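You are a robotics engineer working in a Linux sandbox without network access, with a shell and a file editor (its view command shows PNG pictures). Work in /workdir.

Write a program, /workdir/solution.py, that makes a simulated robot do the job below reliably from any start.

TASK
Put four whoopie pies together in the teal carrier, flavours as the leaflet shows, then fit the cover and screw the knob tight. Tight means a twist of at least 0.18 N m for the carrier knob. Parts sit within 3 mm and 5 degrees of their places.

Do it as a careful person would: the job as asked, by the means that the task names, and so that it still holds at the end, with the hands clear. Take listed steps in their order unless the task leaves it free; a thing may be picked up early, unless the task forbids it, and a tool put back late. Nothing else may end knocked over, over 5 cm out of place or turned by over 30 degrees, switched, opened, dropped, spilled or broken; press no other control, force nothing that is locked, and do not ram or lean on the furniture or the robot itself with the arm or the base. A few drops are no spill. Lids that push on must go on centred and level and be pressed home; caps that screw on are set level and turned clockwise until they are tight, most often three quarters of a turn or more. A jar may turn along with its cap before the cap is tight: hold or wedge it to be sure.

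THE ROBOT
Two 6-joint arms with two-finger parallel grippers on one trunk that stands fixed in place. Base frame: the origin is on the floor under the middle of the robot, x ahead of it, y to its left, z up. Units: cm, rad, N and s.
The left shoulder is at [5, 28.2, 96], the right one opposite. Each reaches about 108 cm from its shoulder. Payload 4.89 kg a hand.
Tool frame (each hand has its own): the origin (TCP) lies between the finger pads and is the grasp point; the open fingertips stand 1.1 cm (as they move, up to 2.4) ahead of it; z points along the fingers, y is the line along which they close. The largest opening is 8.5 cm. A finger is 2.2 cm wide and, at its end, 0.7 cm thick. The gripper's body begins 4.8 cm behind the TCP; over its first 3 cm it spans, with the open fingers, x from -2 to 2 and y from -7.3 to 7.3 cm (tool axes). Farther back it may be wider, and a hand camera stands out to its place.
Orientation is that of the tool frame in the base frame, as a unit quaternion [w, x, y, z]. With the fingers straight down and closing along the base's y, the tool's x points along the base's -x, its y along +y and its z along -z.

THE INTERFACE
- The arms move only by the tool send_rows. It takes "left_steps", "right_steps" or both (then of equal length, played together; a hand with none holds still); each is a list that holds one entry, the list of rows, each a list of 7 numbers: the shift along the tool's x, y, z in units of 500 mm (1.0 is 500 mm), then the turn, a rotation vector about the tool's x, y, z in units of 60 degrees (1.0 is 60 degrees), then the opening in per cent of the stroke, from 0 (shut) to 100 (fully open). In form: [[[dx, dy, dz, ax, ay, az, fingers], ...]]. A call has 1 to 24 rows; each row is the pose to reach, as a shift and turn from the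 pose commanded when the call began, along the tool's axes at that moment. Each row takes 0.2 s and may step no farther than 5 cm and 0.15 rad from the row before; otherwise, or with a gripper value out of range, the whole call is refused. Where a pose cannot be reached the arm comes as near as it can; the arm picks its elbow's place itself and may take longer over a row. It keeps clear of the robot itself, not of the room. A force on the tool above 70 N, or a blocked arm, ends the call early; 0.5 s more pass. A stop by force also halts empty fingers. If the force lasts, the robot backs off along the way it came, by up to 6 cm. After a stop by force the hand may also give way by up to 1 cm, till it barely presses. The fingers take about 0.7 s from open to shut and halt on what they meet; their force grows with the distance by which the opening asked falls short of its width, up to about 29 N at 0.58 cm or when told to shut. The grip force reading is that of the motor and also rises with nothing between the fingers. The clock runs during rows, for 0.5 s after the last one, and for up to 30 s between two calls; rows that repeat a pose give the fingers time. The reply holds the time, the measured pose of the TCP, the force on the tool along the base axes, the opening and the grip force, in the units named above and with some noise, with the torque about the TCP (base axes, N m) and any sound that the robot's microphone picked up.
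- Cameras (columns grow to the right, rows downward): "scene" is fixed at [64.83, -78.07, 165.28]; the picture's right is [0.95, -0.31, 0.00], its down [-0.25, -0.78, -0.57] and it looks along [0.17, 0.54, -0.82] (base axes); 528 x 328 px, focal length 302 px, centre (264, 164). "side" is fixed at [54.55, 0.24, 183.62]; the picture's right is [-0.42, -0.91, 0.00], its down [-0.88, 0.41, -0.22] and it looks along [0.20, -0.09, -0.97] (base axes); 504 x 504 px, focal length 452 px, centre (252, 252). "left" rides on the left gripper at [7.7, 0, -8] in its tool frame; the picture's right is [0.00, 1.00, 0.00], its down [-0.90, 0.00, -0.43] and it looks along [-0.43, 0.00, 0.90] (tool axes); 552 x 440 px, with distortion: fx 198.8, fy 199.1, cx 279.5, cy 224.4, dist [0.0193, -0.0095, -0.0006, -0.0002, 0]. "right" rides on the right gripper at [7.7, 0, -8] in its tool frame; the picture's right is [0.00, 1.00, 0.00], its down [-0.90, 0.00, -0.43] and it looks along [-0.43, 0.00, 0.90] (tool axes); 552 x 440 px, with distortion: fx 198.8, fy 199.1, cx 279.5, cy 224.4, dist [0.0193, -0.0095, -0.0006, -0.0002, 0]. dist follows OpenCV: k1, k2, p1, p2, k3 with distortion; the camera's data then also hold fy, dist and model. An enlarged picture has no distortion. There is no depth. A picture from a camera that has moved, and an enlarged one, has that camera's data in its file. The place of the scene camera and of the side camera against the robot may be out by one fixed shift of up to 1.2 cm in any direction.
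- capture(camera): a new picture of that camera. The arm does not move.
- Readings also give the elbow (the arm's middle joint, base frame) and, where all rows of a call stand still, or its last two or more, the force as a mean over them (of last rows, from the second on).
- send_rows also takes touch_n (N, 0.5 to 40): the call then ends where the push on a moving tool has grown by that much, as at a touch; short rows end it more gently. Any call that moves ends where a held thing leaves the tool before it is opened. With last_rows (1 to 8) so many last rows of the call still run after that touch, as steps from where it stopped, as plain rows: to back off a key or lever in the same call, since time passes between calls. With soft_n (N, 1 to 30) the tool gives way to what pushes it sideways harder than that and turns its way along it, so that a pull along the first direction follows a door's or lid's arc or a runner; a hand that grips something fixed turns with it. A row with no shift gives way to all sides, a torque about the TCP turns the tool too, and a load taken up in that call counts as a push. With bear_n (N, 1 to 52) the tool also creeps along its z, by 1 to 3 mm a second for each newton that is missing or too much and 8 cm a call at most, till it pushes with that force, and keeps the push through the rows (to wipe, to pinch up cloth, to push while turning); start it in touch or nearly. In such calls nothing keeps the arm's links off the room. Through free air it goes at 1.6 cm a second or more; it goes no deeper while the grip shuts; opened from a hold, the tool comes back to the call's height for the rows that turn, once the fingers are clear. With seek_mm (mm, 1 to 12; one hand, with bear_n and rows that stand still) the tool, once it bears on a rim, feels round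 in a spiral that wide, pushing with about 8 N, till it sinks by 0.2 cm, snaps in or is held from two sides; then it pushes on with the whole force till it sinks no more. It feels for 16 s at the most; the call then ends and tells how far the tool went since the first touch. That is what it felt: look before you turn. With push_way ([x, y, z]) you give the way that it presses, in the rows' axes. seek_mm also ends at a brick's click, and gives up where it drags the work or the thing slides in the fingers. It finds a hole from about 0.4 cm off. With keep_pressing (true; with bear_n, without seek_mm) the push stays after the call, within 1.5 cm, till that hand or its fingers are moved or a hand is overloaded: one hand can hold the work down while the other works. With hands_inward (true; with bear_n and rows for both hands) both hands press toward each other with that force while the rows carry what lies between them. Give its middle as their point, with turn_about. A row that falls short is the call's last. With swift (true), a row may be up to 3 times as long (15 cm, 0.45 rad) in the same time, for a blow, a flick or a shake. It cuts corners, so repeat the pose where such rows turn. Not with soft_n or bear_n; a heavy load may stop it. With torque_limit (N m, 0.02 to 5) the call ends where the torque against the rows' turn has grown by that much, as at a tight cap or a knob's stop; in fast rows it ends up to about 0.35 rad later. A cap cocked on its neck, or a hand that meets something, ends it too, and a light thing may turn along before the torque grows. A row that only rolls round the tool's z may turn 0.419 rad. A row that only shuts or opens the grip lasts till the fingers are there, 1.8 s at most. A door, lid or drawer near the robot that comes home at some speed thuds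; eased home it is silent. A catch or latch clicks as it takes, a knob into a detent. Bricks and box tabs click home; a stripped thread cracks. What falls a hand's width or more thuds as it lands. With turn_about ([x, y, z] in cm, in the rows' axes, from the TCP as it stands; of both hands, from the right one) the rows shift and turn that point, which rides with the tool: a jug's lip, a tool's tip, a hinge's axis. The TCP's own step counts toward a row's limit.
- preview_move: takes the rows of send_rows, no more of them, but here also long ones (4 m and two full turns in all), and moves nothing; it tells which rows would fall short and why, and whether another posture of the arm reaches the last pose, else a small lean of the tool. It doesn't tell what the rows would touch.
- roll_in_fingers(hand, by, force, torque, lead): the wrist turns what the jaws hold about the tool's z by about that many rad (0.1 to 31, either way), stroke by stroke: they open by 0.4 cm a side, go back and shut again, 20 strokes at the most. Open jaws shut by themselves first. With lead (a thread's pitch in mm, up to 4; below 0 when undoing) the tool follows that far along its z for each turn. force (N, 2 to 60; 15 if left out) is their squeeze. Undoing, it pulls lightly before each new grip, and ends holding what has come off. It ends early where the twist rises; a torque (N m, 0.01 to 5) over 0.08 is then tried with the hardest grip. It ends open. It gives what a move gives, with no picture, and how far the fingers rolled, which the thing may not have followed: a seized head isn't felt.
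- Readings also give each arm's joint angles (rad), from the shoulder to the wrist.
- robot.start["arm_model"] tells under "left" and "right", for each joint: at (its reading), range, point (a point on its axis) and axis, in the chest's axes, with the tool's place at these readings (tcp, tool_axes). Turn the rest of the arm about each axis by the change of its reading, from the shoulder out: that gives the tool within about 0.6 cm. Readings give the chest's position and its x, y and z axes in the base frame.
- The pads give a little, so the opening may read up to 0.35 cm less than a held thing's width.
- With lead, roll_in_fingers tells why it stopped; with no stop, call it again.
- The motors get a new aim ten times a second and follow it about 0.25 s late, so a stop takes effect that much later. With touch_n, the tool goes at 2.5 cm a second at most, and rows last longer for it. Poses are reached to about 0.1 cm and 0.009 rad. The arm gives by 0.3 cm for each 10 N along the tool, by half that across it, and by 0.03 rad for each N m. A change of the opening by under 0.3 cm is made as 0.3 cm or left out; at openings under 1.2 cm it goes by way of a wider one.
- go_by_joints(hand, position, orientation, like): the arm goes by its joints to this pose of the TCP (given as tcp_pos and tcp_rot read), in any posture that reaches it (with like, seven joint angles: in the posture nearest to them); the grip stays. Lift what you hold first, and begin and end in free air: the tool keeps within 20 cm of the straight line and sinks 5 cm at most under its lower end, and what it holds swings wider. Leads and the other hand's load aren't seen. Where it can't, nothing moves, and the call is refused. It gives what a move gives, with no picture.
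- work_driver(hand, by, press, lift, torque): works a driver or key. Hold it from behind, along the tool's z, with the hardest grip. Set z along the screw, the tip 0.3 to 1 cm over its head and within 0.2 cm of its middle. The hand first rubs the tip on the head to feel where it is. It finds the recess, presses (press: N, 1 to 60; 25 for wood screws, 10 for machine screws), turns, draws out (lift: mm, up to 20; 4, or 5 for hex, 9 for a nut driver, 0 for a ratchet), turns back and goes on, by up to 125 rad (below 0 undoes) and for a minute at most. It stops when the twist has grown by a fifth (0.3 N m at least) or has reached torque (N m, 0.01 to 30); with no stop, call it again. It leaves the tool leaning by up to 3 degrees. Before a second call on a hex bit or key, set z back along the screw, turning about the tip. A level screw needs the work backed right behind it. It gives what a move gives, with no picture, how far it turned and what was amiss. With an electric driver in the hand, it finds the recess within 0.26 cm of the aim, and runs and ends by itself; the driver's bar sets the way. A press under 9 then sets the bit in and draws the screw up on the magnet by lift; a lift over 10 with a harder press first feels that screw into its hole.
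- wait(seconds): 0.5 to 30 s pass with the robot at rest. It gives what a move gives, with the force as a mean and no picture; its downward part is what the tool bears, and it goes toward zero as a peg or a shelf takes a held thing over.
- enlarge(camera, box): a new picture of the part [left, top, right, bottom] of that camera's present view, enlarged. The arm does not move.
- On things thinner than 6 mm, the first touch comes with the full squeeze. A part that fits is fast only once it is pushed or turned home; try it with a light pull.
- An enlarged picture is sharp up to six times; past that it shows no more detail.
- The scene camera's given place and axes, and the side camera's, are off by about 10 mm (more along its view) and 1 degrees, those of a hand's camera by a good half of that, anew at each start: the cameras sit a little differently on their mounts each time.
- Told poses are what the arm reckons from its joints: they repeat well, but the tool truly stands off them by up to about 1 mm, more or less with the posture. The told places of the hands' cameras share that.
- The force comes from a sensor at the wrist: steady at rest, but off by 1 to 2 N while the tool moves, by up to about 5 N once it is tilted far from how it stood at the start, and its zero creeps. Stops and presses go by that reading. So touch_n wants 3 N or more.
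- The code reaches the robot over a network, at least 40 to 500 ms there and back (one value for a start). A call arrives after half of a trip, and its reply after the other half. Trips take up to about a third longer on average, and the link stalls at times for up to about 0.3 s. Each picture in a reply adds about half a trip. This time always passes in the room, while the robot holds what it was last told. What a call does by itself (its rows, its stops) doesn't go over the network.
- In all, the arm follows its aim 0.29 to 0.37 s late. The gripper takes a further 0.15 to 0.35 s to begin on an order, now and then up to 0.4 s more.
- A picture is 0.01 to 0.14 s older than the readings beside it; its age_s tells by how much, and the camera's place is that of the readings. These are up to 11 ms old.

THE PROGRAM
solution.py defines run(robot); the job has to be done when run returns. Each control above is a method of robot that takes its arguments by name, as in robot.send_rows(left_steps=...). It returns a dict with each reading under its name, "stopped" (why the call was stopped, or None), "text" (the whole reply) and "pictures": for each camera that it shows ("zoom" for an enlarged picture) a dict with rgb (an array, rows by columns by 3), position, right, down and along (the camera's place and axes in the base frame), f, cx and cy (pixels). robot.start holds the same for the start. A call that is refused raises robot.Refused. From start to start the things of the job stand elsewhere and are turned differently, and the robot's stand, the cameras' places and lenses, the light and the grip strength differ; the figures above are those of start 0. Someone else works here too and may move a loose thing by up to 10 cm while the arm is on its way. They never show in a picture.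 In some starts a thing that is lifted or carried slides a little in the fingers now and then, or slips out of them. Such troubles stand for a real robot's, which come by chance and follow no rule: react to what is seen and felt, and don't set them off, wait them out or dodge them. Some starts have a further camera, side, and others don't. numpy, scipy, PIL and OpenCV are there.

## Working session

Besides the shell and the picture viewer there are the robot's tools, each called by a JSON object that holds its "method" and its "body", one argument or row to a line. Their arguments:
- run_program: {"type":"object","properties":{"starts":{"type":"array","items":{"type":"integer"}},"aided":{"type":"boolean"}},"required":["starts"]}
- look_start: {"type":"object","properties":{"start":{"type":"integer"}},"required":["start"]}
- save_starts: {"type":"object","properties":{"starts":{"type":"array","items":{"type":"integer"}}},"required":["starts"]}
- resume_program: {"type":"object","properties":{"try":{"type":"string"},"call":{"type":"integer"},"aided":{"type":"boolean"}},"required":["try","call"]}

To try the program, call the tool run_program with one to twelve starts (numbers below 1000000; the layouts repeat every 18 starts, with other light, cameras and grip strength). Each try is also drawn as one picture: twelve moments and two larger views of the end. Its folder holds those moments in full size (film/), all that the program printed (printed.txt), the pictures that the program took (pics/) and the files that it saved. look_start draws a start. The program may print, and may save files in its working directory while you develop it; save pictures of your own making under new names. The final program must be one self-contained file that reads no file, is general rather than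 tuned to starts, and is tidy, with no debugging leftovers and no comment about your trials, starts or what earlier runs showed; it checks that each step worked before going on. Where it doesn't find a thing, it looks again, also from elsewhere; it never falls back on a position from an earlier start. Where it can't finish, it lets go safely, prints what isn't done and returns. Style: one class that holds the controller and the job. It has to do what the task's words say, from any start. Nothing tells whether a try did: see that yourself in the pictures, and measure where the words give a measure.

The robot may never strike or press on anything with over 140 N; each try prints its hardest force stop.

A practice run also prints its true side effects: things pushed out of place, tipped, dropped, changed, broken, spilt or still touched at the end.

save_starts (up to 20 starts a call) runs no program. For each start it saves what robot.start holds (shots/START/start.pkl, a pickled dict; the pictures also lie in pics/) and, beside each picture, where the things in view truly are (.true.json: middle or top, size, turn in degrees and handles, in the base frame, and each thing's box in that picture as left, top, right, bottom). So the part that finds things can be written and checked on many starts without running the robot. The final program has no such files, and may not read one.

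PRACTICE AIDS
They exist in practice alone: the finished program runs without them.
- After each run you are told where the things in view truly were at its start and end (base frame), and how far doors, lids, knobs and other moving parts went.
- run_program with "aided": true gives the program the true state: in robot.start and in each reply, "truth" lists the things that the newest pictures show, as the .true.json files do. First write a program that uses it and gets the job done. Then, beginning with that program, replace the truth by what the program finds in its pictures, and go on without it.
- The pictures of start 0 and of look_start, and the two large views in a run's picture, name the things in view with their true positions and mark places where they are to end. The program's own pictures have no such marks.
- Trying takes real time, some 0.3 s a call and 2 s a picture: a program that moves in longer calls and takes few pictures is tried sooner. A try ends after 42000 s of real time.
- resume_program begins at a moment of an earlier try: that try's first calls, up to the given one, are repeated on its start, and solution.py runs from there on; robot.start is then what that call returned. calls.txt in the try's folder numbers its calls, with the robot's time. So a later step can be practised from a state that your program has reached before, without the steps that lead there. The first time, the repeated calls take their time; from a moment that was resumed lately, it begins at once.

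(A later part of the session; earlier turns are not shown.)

```bash
cd /workdir; wc -l sol.py; cat q3.py; grep -n "    def \|^def \|^class " sol.py
```

```text
1481 sol.py
from rp import *
import sol,glob,pickle,sys
from sol import *
out=[]
def inside(v,kind,pos):
    sh=KINDS[kind]; r=max(.7*sh.radius,sh.radius-1.)
    px=project(v,(pos+sh.waist*UP+r*heading(np.arange(0,360,10)))[None]); ok=sample(v.free,px)>.99
    if ok.sum()<9: return None
    return np.median(sample(v.tone,px)[ok],0)
runs=sorted(d[5:] for p in ('027','028','029','030','034','036') for d in glob.glob('runs/%s_start*'%p))
for run in runs[int(sys.argv[1])::2]:
    try: S=snaps(run)
    except Exception: continue
    for n in S:
        sn,a,_,who=S[n]; todo=[]
        if who not in ('sight_part','line_up','add_layer') : continue
        try: job,v=at(run,n)
        except Exception as e: continue
        if who=='sight_part':
            p=min(job.loose,key=lambda p:apart(p.pos,a[1]))
            if not p.askew: todo.append((p.kind,p.colour,p.pos,'part%d'%a[2]))
        elif who=='line_up' and job.held: todo.append((job.held.kind,job.held.colour,job.load_pos(),'load'))
        elif who=='add_layer':
            todo+=[(st[-1].kind,st[-1].colour,job.well(i)+st[-1].level*UP,'pie') for i,st in enumerate(job.stacks) if st]+[('carrier','teal',job.carrier,'car')]
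        lum=v.tone[...,2][v.free>.5]
        for kind,col,pos,w in todo:
            f=job.trace(v,kind,pos,fixed=True)
            if not f or f.quality<.7 or apart(f.pos,pos)>1: continue
            t=inside(v,kind,f.pos)
            if t is not None: out.append((run,n,a[0],kind,col,w,f.colour,t,np.percentile(lum,[50,90])))
pickle.dump(out,open('tones%s.pkl'%sys.argv[1],'wb'))
73:def facing(yaw, lean=0.0):
79:def heading(degrees):
85:def apart(a, b):
90:def at_height(point, height):
94:def fingertip(gap):
99:def finger_points(gap, side, margin=0.0):
110:def hand_points(gap):
118:def clearance(points, obstacles):
124:def head_height(tilt):
130:def project(view, points):
135:def unproject(view, pixels, height):
142:def outline_misses(view, edge, pos):
147:def sample(image, pixels):
152:def correlate(image, mask):
156:def knob_outline(view, head, tilt, bearing, height):
174:def colour_name(tone):
178:def loose_part(kind, colour, pos, trust, askew=False):
183:class WhoopiePieJob:
186:    def __init__(self, robot):
210:    def pose(self, hand):
215:    def shoulder(self, hand):
218:    def reaches(self, hand, pos, rot):
227:    def send(self, hand, rows, **options):
235:    def move(self, hand, pos, rot=None, step=4.0, **options):
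255:    def lower(self, hand, pos, step=0.5, force=TOUCH):
259:    def rise(self, hand, height=CLEAR + 2.6):
263:    def set_gap(self, hand, gap):
275:    def squeezes(self, hand):
283:    def park(self, hand):
289:    def travel(self, hand, pos, rot):
294:    def go_near(self, hand, pos, rot):
306:    def read_lens(self, hand):
315:    def look(self, hand, middle, half):
343:    def seat_camera(self, view, mount):
349:    def blank(view, points):
354:    def blank_part(self, view, kind, pos):
361:    def top_view(view, middle, half, height, scale=6):
371:    def edge_map(self, view, middle, half, height, scale, faint=0.015):
378:    def ring_scores(self, view, middle, half, height, radius, scale=6):
388:    def rings(self, view, middle, half, height, radius, least=0.38):
402:    def edges(view, profile, pos, span):
441:    def trace(self, view, kind, guess, fixed=False, spans=WIDE_SPANS):
452:                def misses(values):
465:    def paper_map(self, view, middle, half):
473:    def on_carrier(self, pos):
476:    def support(self, kind, pos):
490:    def misfit(self, fit):
494:    def scan(self, view, kinds=tuple(KINDS)):
513:    def same(a, b, within=1.8):
517:    def group(self, views, kinds=tuple(KINDS), within=1.8):
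529:    def merge(self, fits):
548:    def is_fitted(self, fit):
560:    def remember(self, fit, trust):
579:    def forget(self, part):
582:    def overview(self, hand, attempt=0):
593:    def survey(self, attempt, kind, colour):
607:    def vote(self, views, near, radius):
617:    def ring_near(self, view, point, radius, colour):
622:    def find_askew(self, views, kind, colour):
639:    def fit_knob_pose(self, views, near, levels, step, scale=10, bins=12):
664:    def find_fallen_knob(self, views):
693:    def find_table(self):
708:    def calibrate(self, hand, marks, views=None):
728:    def adjust(self, hand, views, marks, within):
736:        def misses(values):
756:    def get_bearings(self):
779:    def well(self, index):
782:    def next_seat(self, index):
790:    def find_wells(self, fits, within):
809:    def trace_rim(self, view, guess, close):
825:    def sight_hub(self, view):
836:    def sight_carrier(self, view):
846:    def track_carrier(self, view):
854:    def view_carrier(self, yaw=0.0, height=20.0):
865:    def refind_carrier(self):
877:    def measure_layer(self, view, rim, index):
886:    def sits_right(self, index, tolerance):
892:    def inspect(self, indices=range(len(PIES)), view=None):
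916:    def strike_layer(self, index):
929:    def obstacles(self, pos, part=None):
950:    def grip_point(kind, pos, rot):
958:    def hover_height(kind):
962:    def stance(self, hand, kind, pos, lean, part=None, rim=()):
982:    def lean_for(self, hand, part, kind, *places):
987:    def load_pos(self):
991:    def sight_part(self, hand, part, kind, half):
1017:    def pick(self, hand, part, kind, lean):
1062:    def sight_load(self, view):
1081:    def keeps_load(self):
1087:    def carry_over(self, pos, height):
1096:    def shift_load(self, pos, **guard):
1102:    def release(self):
1110:    def put_down(self, pos):
1123:    def let_go(self):
1133:    def find_relay_spot(self, part, kind):
1150:    def relay(self, hand, part, kind):
1167:    def head_grips(self, hand, head, level, yaws, part):
1180:    def plan_righting(self, part, spot):
1195:    def right_knob(self, part):
1221:    def choose(self, kind, colour):
1235:    def recover(self):
1244:    def fetch(self, kind, colour, goal):
1277:    def line_up(self, goal, standoff):
1304:    def add_layer(self, index):
1313:        def goal():
1331:    def layers_missing(self):
1334:    def build_pies(self):
1347:    def cover_is_on(self):
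1358:    def pies_are_whole(self):
1373:    def fit_cover(self):
1375:        def goal():
1401:    def fit_knob(self):
1402:        def goal():
1418:    def twist(self):
1437:    def knob_is_home(self):
1445:    def tighten(self):
1465:    def run(self):
1480:def run(robot):
```

```bash
cd /workdir; sed -n 1,420p sol.py
```

```text
"""Put four whoopie pies together in the teal carrier, fit the cover and screw the knob tight.

Every thing in this job is round, so each is found the same way: a ring filter on a top view of a
hand camera's picture proposes it, and a fit of its outline measures it. The right hand assembles;
the left hand brings it the parts that it cannot reach. Lengths are in cm, angles in degrees, and
heights count from the table top. A thing's place is the middle of its underside.
"""
from itertools import product
from types import SimpleNamespace as Record

import cv2
import numpy as np
from scipy.optimize import least_squares
from scipy.spatial.transform import Rotation

# The leaflet's pies: bearing of the well from the post (0 is ahead, 90 left), cake, filling.
PIES = [(-135, 'red velvet', 'white'), (45, 'vanilla', 'strawberry'),
        (-45, 'chocolate', 'mint'), (135, 'chocolate', 'white')]
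LAYERS = ('bottom', 'filling', 'top')

# Colours as log(red / green), log(blue / green). Marshmallow and the knob are white.
COLOURS = {'white': (0.02, -0.04), 'strawberry': (0.4, 0.12), 'mint': (-0.29, -0.23),
           'chocolate': (0.37, -0.18), 'vanilla': (0.24, -0.59), 'red velvet': (1.08, -0.04),
           'teal': (-0.5, 0.0)}
CAKES = ('chocolate', 'vanilla', 'red velvet')
DOME = np.array([(2.55, 0.0), (2.71, 0.15), (2.71, 0.62), (2.5, 1.07), (2.0, 1.47), (1.25, 1.72)])

# outlines: profiles (radius, height) that a camera may see; waist: height of the ring that shows
# best; tips: height of the fingertips in the grip; wide, shut: openings to approach and to hold.
# Cake and cream dent easily, so they are held with only 1 to 2 N.
KINDS = {
    'bottom': Record(colours=CAKES, outlines=[DOME * (1, -1) + (0, 1.8)], radius=2.7, waist=1.4,
                     height=1.8, tips=0.9, wide=6.4, shut=5.0),
    'top': Record(colours=CAKES, outlines=[DOME + (0, 0.1)], radius=2.7, waist=0.5,
                  height=1.8, tips=0.2, wide=6.4, shut=5.0),
    'filling': Record(colours=('white', 'strawberry', 'mint'),
                      outlines=[np.array([(2.41, 0.15), (2.41, 1.25)]), np.array([(2.38, 1.27)])],
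                      radius=2.45, waist=1.1, height=1.3, tips=0.25, wide=5.8, shut=4.55),
    'knob': Record(colours=('white',),
                   outlines=[np.array([(1.05, 0.0), (1.7, 1.5), (1.7, 2.7), (1.4, 3.0)]),
                             np.array([(1.65, 2.7), (1.4, 3.0)])],
                   radius=1.7, waist=2.5, height=3.0, tips=1.6, wide=4.8, shut=2.8),
    'cover': Record(colours=('teal',),
                    outlines=[np.array([(1.88, 6.3), (1.88, 7.8)]), np.array([(1.88, 7.8)])],
                    radius=1.9, waist=7.6, height=7.8, tips=6.55, wide=5.4, shut=3.0),
    'carrier': Record(colours=('teal',),
                      outlines=[np.array([(10.5, 0.0), (10.5, 0.6), (9.5, 1.4)])],
                      radius=10.5, waist=0.4, height=2.0),
}
TRAY, TRAY_RIM = 0.4, 1.1
PLATE, DECK, WELL_RIM, STUD_TOP = 0.6, 1.4, 2.0, 9.6
WELL_OFFSET, WELL_RADIUS, POST_RADIUS = 6.0, 3.0, 0.6
COVER_RADIUS, COVER_WALL = 10.0, 6.3
KNOB_LOOSE, KNOB_HOME, THREAD_PITCH_MM = 9.1, 8.4, 1.25
# The knob's head and stem as profiles about the middle of the head, and the tilts it can rest in.
KNOB_SHAPES = [np.array([(1.3, -0.85), (1.68, -0.45), (1.68, 0.5), (1.35, 0.85)]),
               np.array([(1.05, -2.15), (1.05, -0.85)])]
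KNOB_TILTS = (0, 69, 90, 180)
CLEAR = STUD_TOP + 1.0
PLACE_TOLERANCE = 0.2
WIDE_SPANS, CLOSE_SPANS = (0.6, 0.35, 0.2), (0.3, 0.2)
GLIMPSED, SURVEYED, SURE = range(3)
RUN_DOWN_TWIST, TIGHT_TWIST, FULL_TWIST, BEARING = 0.06, 0.22, 0.27, 15.0
TOUCH, FIRM_GRIP = 3.0, 8.0

SIDES = {'left': 1, 'right': -1}
SHOULDER = np.array([6.0, 42.0, 96.0])
WRIST_OFFSET, WRIST_LINK, WRIST_TO_TCP, MAX_STRETCH = 13.4, 10.0, 24.2, 80.3
STROKE = 8.5
UP = np.array([0.0, 0.0, 1.0])


def facing(yaw, lean=0.0):
    """Fingers down, leaning away from the camera's side, then turned about the vertical."""
    turn = Rotation.from_euler('yz', [-lean, yaw], degrees=True)
    return turn.as_matrix() @ np.diag([-1.0, 1.0, -1.0])


def heading(degrees):
    """Level unit vectors for bearings."""
    angle = np.radians(degrees)
    return np.stack([np.cos(angle), np.sin(angle), np.zeros_like(angle)], -1)


def apart(a, b):
    """Level distance between points."""
    return np.linalg.norm((np.asarray(a) - b)[..., :2], axis=-1)


def at_height(point, height):
    return np.array([point[0], point[1], height])


def fingertip(gap):
    """How far the fingertips stand ahead of the TCP at this opening."""
    return np.interp(gap, [3.2, 4.4, 5.0, 6.4, 8.5], [2.35, 2.2, 2.1, 1.79, 1.1])


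def finger_points(gap, side, margin=0.0):
    """Points on one finger and its links, in the tool frame."""
    points = []
    for back in np.linspace(-margin, 7.0, 12):
        half = np.interp(back, [3.8, 5.0], [1.1, 2.0]) + margin
        thick = np.interp(back, [0.0, 1.2, 3.8, 7.0], [0.7, 0.9, 1.9, 3.2]) + margin
        points += [(x, side * (gap / 2 + y), fingertip(gap) - back)
                   for x in (-half, 0.0, half) for y in (-margin, thick / 2, thick)]
    return np.array(points)


def hand_points(gap):
    """Points on the fingers, on the undersides of the gripper's body and camera, and on the wrist."""
    body = [(x, y, -4.8) for x in np.linspace(-2, 2, 5) for y in np.linspace(-7.3, 7.3, 15)]
    camera = [(x, y, -7.0) for x in np.linspace(-4, 10, 15) for y in np.linspace(-4, 4, 9)]
    wrist = [5.0 * heading(turn) - back * UP for turn in range(0, 360, 30) for back in (12, 15, 18)]
    return np.vstack([finger_points(gap, 1), finger_points(gap, -1), body, camera, wrist])


def clearance(points, obstacles):
    """The least distance from these points to upright cylinders (x, y, radius, top height)."""
    beside = np.linalg.norm(points[:, None, :2] - obstacles[:, :2], axis=-1) - obstacles[:, 2]
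    return np.maximum(beside, points[:, 2:] - obstacles[:, 3]).min()


def head_height(tilt):
    """How high the middle of the knob's head is over the surface that it touches at this tilt."""
    angle = np.radians(tilt)
    return (np.vstack(KNOB_SHAPES) @ (abs(np.sin(angle)), -np.cos(angle))).max()


def project(view, points):
    local = (points - view.pos) @ view.axes
    return view.centre + view.f * local[..., :2] / np.maximum(local[..., 2:], 0.01)


def unproject(view, pixels, height):
    """Where the rays through these pixels reach that height."""
    flat = (pixels - view.centre) / view.f
    rays = np.concatenate([flat, np.ones_like(flat[..., :1])], -1) @ view.axes.T
    return view.pos + rays * np.expand_dims((height - view.pos[2]) / rays[..., 2], -1)


def outline_misses(view, edge, pos):
    """How far each edge point lies outside the outline of a round thing at pos."""
    return apart(unproject(view, edge.pixels, pos[2] + edge.rings[:, 1]), pos) - edge.rings[:, 0]


def sample(image, pixels):
    pixels = np.clip(pixels, -9, 9999).astype(np.float32)
    return cv2.remap(image, pixels[..., 0], pixels[..., 1], cv2.INTER_LINEAR)


def correlate(image, mask):
    return cv2.filter2D(np.float32(image), -1, np.float32(mask), borderType=cv2.BORDER_CONSTANT)


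def knob_outline(view, head, tilt, bearing, height):
    """Points about the head, and their normals, on a tilted knob's outline as a view casts it on a
    level plane. Both are complex numbers, x + iy."""
    axes = Rotation.from_euler('yz', [tilt, bearing], degrees=True).as_matrix()
    outline, front = [], None
    for profile in KNOB_SHAPES[::1 if (view.pos - head) @ axes[:, 2] > 0 else -1]:
        body = np.vstack([radius * heading(np.arange(0, 360, 15)) + up * UP for radius, up in profile])
        flat = unproject(view, project(view, head + body @ axes.T), height) - head
        hull = cv2.convexHull(np.float32(flat[:, :2]))
        corners = np.vstack([hull[:, 0], hull[0]]) @ (1, 1j)
        lengths = np.r_[0, np.cumsum(abs(np.diff(corners)))]
        points = np.interp(np.arange(0, lengths[-1], 0.25), lengths, corners)
        outline += [(point, 1j * way) for point, way in zip(points, np.roll(points, -1) - np.roll(points, 1))
                    if front is None or cv2.pointPolygonTest(front, (point.real, point.imag), False) < 0]
        front = hull
    return np.transpose(outline)


def colour_name(tone):
    return min(COLOURS, key=lambda name: np.linalg.norm(tone[:2] - COLOURS[name]))


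def loose_part(kind, colour, pos, trust, askew=False):
    """A part that is not yet in place. An askew one leans or lies on something else."""
    return Record(kind=kind, colour=colour, pos=pos, trust=trust, askew=askew)


class WhoopiePieJob:
    """The controller of both arms and the job that they do."""

    def __init__(self, robot):
        self.robot = robot
        self.state = dict(robot.start)
        self.gap = {hand: STROKE for hand in SIDES}
        self.table = {hand: 0.0 for hand in SIDES}
        self.mount = {hand: np.zeros(6) for hand in SIDES}
        self.calibrated = set()
        self.lens = {hand: self.read_lens(hand) for hand in SIDES}
        self.paper = {}
        self.carrier = None
        self.carrier_yaw = 0.0
        self.stacks = [[] for _ in PIES]
        self.trim = np.zeros(3)
        self.built = False
        self.covered = False
        self.tight = False
        self.loose = []
        self.held = None
        self.lost = None
        self.snags = []
        self.relay_spot = None

    # ---------------------------------------------------------------- motion

    def pose(self, hand):
        w, x, y, z = self.state[hand + '_tcp_rot']
        pos = np.array(self.state[hand + '_tcp_pos']) - self.table[hand] * UP
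        return pos, Rotation.from_quat([x, y, z, w]).as_matrix()

    def shoulder(self, hand):
        return SHOULDER * (1, SIDES[hand], 1) - self.table[hand] * UP

    def reaches(self, hand, pos, rot):
        wrist = pos - WRIST_TO_TCP * rot[:, 2] - self.shoulder(hand)
        swing = (np.arctan2(wrist[1], wrist[0])
                 + SIDES[hand] * np.arcsin(min(1.0, WRIST_OFFSET / apart(wrist, 0))))
        across = np.array([-np.sin(swing), np.cos(swing), 0.0])
        link = np.cross(rot[:, 2], across)
        arm = wrist - (wrist @ across) * across - WRIST_LINK * link / np.linalg.norm(link)
        return np.linalg.norm(arm) < MAX_STRETCH

    def send(self, hand, rows, **options):
        """Play rows of shift (cm) and turn (rad) in the tool's axes. Returns why they stopped."""
        opening = 100.0 * self.gap[hand] / STROKE
        units = np.repeat([50.0, np.pi / 3], 3)
        steps = [[*(row / units).tolist(), opening] for row in rows]
        self.state.update(self.robot.send_rows(**{hand + '_steps': [steps]}, **options))
        return self.state['stopped']

    def move(self, hand, pos, rot=None, step=4.0, **options):
        """Go straight to a pose. False if the hand was stopped, fell short or lost its load."""
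        rot = self.pose(hand)[1] if rot is None else rot
        for attempt in range(12):
            here, axes = self.pose(hand)
            way = np.r_[axes.T @ (pos - here), Rotation.from_matrix(axes.T @ rot).as_rotvec()]
            shift, turn = np.linalg.norm(way[:3]), np.linalg.norm(way[3:])
            if shift < (0.12 if attempt else 0.02) and turn < 0.015:
                return True
            count = int(max(shift / step, turn / 0.14)) + 1
            rows = [way * min(1.0, k / count) for k in range(1, min(count + 2, 24) + 1)]
            stopped = self.send(hand, rows, **options)
            if stopped and 'left the tool' not in stopped:
                return False
            if stopped and self.held and not self.keeps_load():
                return False
            if not stopped and attempt > 1 and np.linalg.norm(self.pose(hand)[0] - here) < 0.03:
                return False
        return False

    def lower(self, hand, pos, step=0.5, force=TOUCH):
        """Go down to a point, but stop at the first touch."""
        return self.move(hand, pos, step=step, touch_n=force)

    def rise(self, hand, height=CLEAR + 2.6):
        pos = self.pose(hand)[0]
        return pos[2] > height - 0.2 or self.move(hand, at_height(pos, height), step=2.0)

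    def set_gap(self, hand, gap):
        """Open or shut the fingers, and wait until they have come to rest."""
        self.gap[hand] = gap
        for _ in range(6):
            stopped = self.send(hand, [np.zeros(6)] * 3)
            before = self.state[hand + '_finger_gap']
            self.state.update(self.robot.wait(seconds=0.5))
            now = self.state[hand + '_finger_gap']
            there = abs(now - gap) < 0.3 or self.state[hand + '_grip_force'] > FIRM_GRIP
            if there and not stopped and abs(now - before) < 0.1:
                return

    def squeezes(self, hand):
        """Whether the fingers press on something. A light grip shows only in a mean of readings."""
        forces = [self.state[hand + '_grip_force']]
        while len(forces) < 5 and np.mean(forces) < 1.0:
            self.state.update(self.robot.wait(seconds=0.5))
            forces.append(self.state[hand + '_grip_force'])
        return np.mean(forces) > 0.4

    def park(self, hand):
        spot = np.array([62.0, 40.0 * SIDES[hand], 22.0])
        if apart(self.pose(hand)[0], spot) > 2.0:
            self.rise(hand)
            self.move(hand, spot, facing(0), step=4.8)

    def travel(self, hand, pos, rot):
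        """Go to a pose above the work, with the other hand out of the way."""
        self.park('left' if hand == 'right' else 'right')
        return self.rise(hand, min(pos[2], CLEAR + 2.6)) and self.move(hand, pos, rot)

    def go_near(self, hand, pos, rot):
        """Travel to a viewpoint, or as near to it as the arm reaches."""
        back = at_height(self.shoulder(hand) - pos, 0.0)
        for _ in range(80):
            if self.reaches(hand, pos, rot):
                break
            pos = pos + back / np.linalg.norm(back)
        if not self.travel(hand, pos, rot):
            raise RuntimeError(f'the {hand} hand cannot get to a viewpoint')

    # -------------------------------------------------------------- pictures

    def read_lens(self, hand):
        """The hand camera's plain picture, with its pose in the tool frame."""
        picture = self.robot.start['pictures'][hand]
        tcp, rot = self.pose(hand)
        axes = np.column_stack([picture[name] for name in ('right', 'down', 'along')])
        return Record(pos=rot.T @ (picture['position'] - tcp), axes=rot.T @ axes, f=picture['f'],
                      centre=np.array([picture['cx'], picture['cy']]),
                      size=np.array(picture['rgb'].shape[1::-1]))

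    def look(self, hand, middle, half):
        """An enlarged picture of what lies within half cm of a point, and of the hand's load."""
        tcp, rot = self.pose(hand)
        lens = self.lens[hand]
        points = middle + half * heading(np.arange(0, 360, 20))
        if self.held:
            load = tcp + rot @ self.held.offset + KINDS[self.held.kind].waist * UP
            points = np.vstack([points, load + 4.0 * heading(np.arange(0, 360, 45))])
        pixels = project(lens, (points - tcp) @ rot)
        low = np.clip(pixels.min(0), 0, lens.size - 100)
        high = np.clip(pixels.max(0), low + 100, lens.size)
        reply = self.robot.enlarge(camera=hand, box=[int(v) for v in (*low, *high)])
        picture = reply['pictures']['zoom']
        rgb = cv2.GaussianBlur(picture['rgb'].astype(np.float32), (0, 0), 0.9)
        log = np.log(rgb + 4.0)
        view = Record(
            hand=hand, middle=middle, half=half, rgb=rgb, f=picture['f'],
            tone=np.dstack([log[..., 0] - log[..., 1], log[..., 2] - log[..., 1], log.mean(2)]),
            centre=np.array([picture['cx'], picture['cy']]), told_pos=np.array(picture['position']),
            told_axes=np.column_stack([picture[name] for name in ('right', 'down', 'along')]),
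            free=np.ones(rgb.shape[:2], np.float32))
        self.seat_camera(view, self.mount[hand])
        margin = 0.12 if hand in self.calibrated else 0.5
        for side in (1, -1):
            finger = finger_points(self.state[hand + '_finger_gap'], side, margin)
            self.blank(view, tcp + finger @ rot.T)
        return view

    def seat_camera(self, view, mount):
        """Correct a view's told camera pose by how the camera sits on its mount."""
        view.pos = view.told_pos + view.told_axes @ mount[:3] - self.table[view.hand] * UP
        view.axes = view.told_axes @ Rotation.from_rotvec(mount[3:]).as_matrix()

    @staticmethod
    def blank(view, points):
        """Mark the part of a view that these points hide."""
        pixels = np.clip(project(view, points), -5000, 5000)
        cv2.fillConvexPoly(view.free, cv2.convexHull(np.int32(np.round(pixels))), 0.0)

    def blank_part(self, view, kind, pos):
        shape = KINDS[kind]
        ring = pos + (shape.radius + 0.1) * heading(np.arange(0, 360, 15))
        low = COVER_WALL if kind == 'cover' else 0.0
        self.blank(view, np.vstack([ring + low * UP, ring + shape.height * UP]))

    @staticmethod
    def top_view(view, middle, half, height, scale=6):
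        """The level plane at a height as the camera saw it: points, tones, and which are seen."""
        ticks = np.arange(-half, half, 1 / scale)
        grid = np.dstack([*np.meshgrid(middle[0] + ticks, middle[1] + ticks, indexing='ij'),
                          np.full((len(ticks),) * 2, float(height))])
        pixels = project(view, grid)
        blur = max(0.5, 0.5 * view.f / (view.pos[2] - height) / scale)
        seen = cv2.erode(np.float32(sample(view.free, pixels) > 0.99), np.ones((3, 3)))
        return grid, sample(cv2.GaussianBlur(view.tone, (0, 0), blur), pixels), seen

    def edge_map(self, view, middle, half, height, scale, faint=0.015):
        """Which way the edges run on a level plane, as complex numbers that ignore their contrast."""
        grid, tone, seen = self.top_view(view, middle, half, height, scale)
        along, across = np.gradient(tone * np.float32([1, 1, 0.4]), axis=(0, 1))
        weight = seen / ((along ** 2 + across ** 2).sum(-1) + faint ** 2)
        return grid, ((along + 1j * across) ** 2).sum(-1) * weight, seen

    def ring_scores(self, view, middle, half, height, radius, scale=6):
        """For each point of a level plane: the share of a ring around it that shows as an edge."""
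        grid, ways, seen = self.edge_map(view, middle, half + radius, height, scale)
        ticks = np.arange(-int((radius + 0.6) * scale), int((radius + 0.6) * scale) + 1) / scale
        spokes = ticks[:, None] + 1j * ticks
        ring = np.exp(-0.5 * ((abs(spokes) - radius) / 0.2) ** 2)
        kernel = ring / ring.sum() * np.exp(2j * np.angle(spokes))
        score = correlate(ways.real, kernel.real) + correlate(ways.imag, kernel.imag)
        return grid, score / np.maximum(correlate(seen, abs(kernel)), 0.5)

    def rings(self, view, middle, half, height, radius, least=0.38):
        """Centres and colours of the rings of this size in a view, the clearest first."""
        grid, score = self.ring_scores(view, middle, half, height, radius)
        peaks = (score == cv2.dilate(score, np.ones((13, 13)))) & (score > least)
        found = []
        for centre in grid[peaks][np.argsort(-score[peaks])][:30]:
            inside = centre + max(0.7 * radius, radius - 1.0) * heading(np.arange(0, 360, 10))
            pixels = project(view, inside[None])
            tones = sample(view.tone, pixels)[sample(view.free, pixels) > 0.99]
            if len(tones) > 8:
                found.append((centre, colour_name(np.median(tones, 0))))
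        return found

    @staticmethod
    def edges(view, profile, pos, span):
        """Edge points within span cm of the outline that a round thing at pos would show."""
        count = 192 if profile[0, 0] > 5 else 96
        ways = heading(np.arange(count) * 360 / count)
        outward = (ways @ (pos - view.pos))[:, None] + profile[:, 0]
        rings = profile[(outward / (view.pos[2] - pos[2] - profile[:, 1])).argmax(1)]
        outline = pos + ways * rings[:, :1] + UP * rings[:, 1:]
        step = 0.5 * np.linalg.norm(outline - view.pos, axis=1).mean() / view.f
        reach = max(int(span / step), 3) + 4
        offsets = np.arange(-reach, reach + 1) * step
        pixels = project(view, outline[:, None] + offsets[:, None] * ways[:, None])
        seen = (sample(view.free, pixels) > 0.99).all(1)
        if seen.sum() < count / 8:
            return None
        # The first change of hue tells the edge from a shadow's. It is then placed exactly by
        # the part of the colour that the background, however lit, cannot give.
        tone, rgb = sample(view.tone, pixels), sample(view.rgb, pixels)
        inside = np.median(tone[seen, 0], 0)
        other = np.maximum.accumulate(np.linalg.norm(tone[..., :2] - inside[:2], axis=-1), axis=1)
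```

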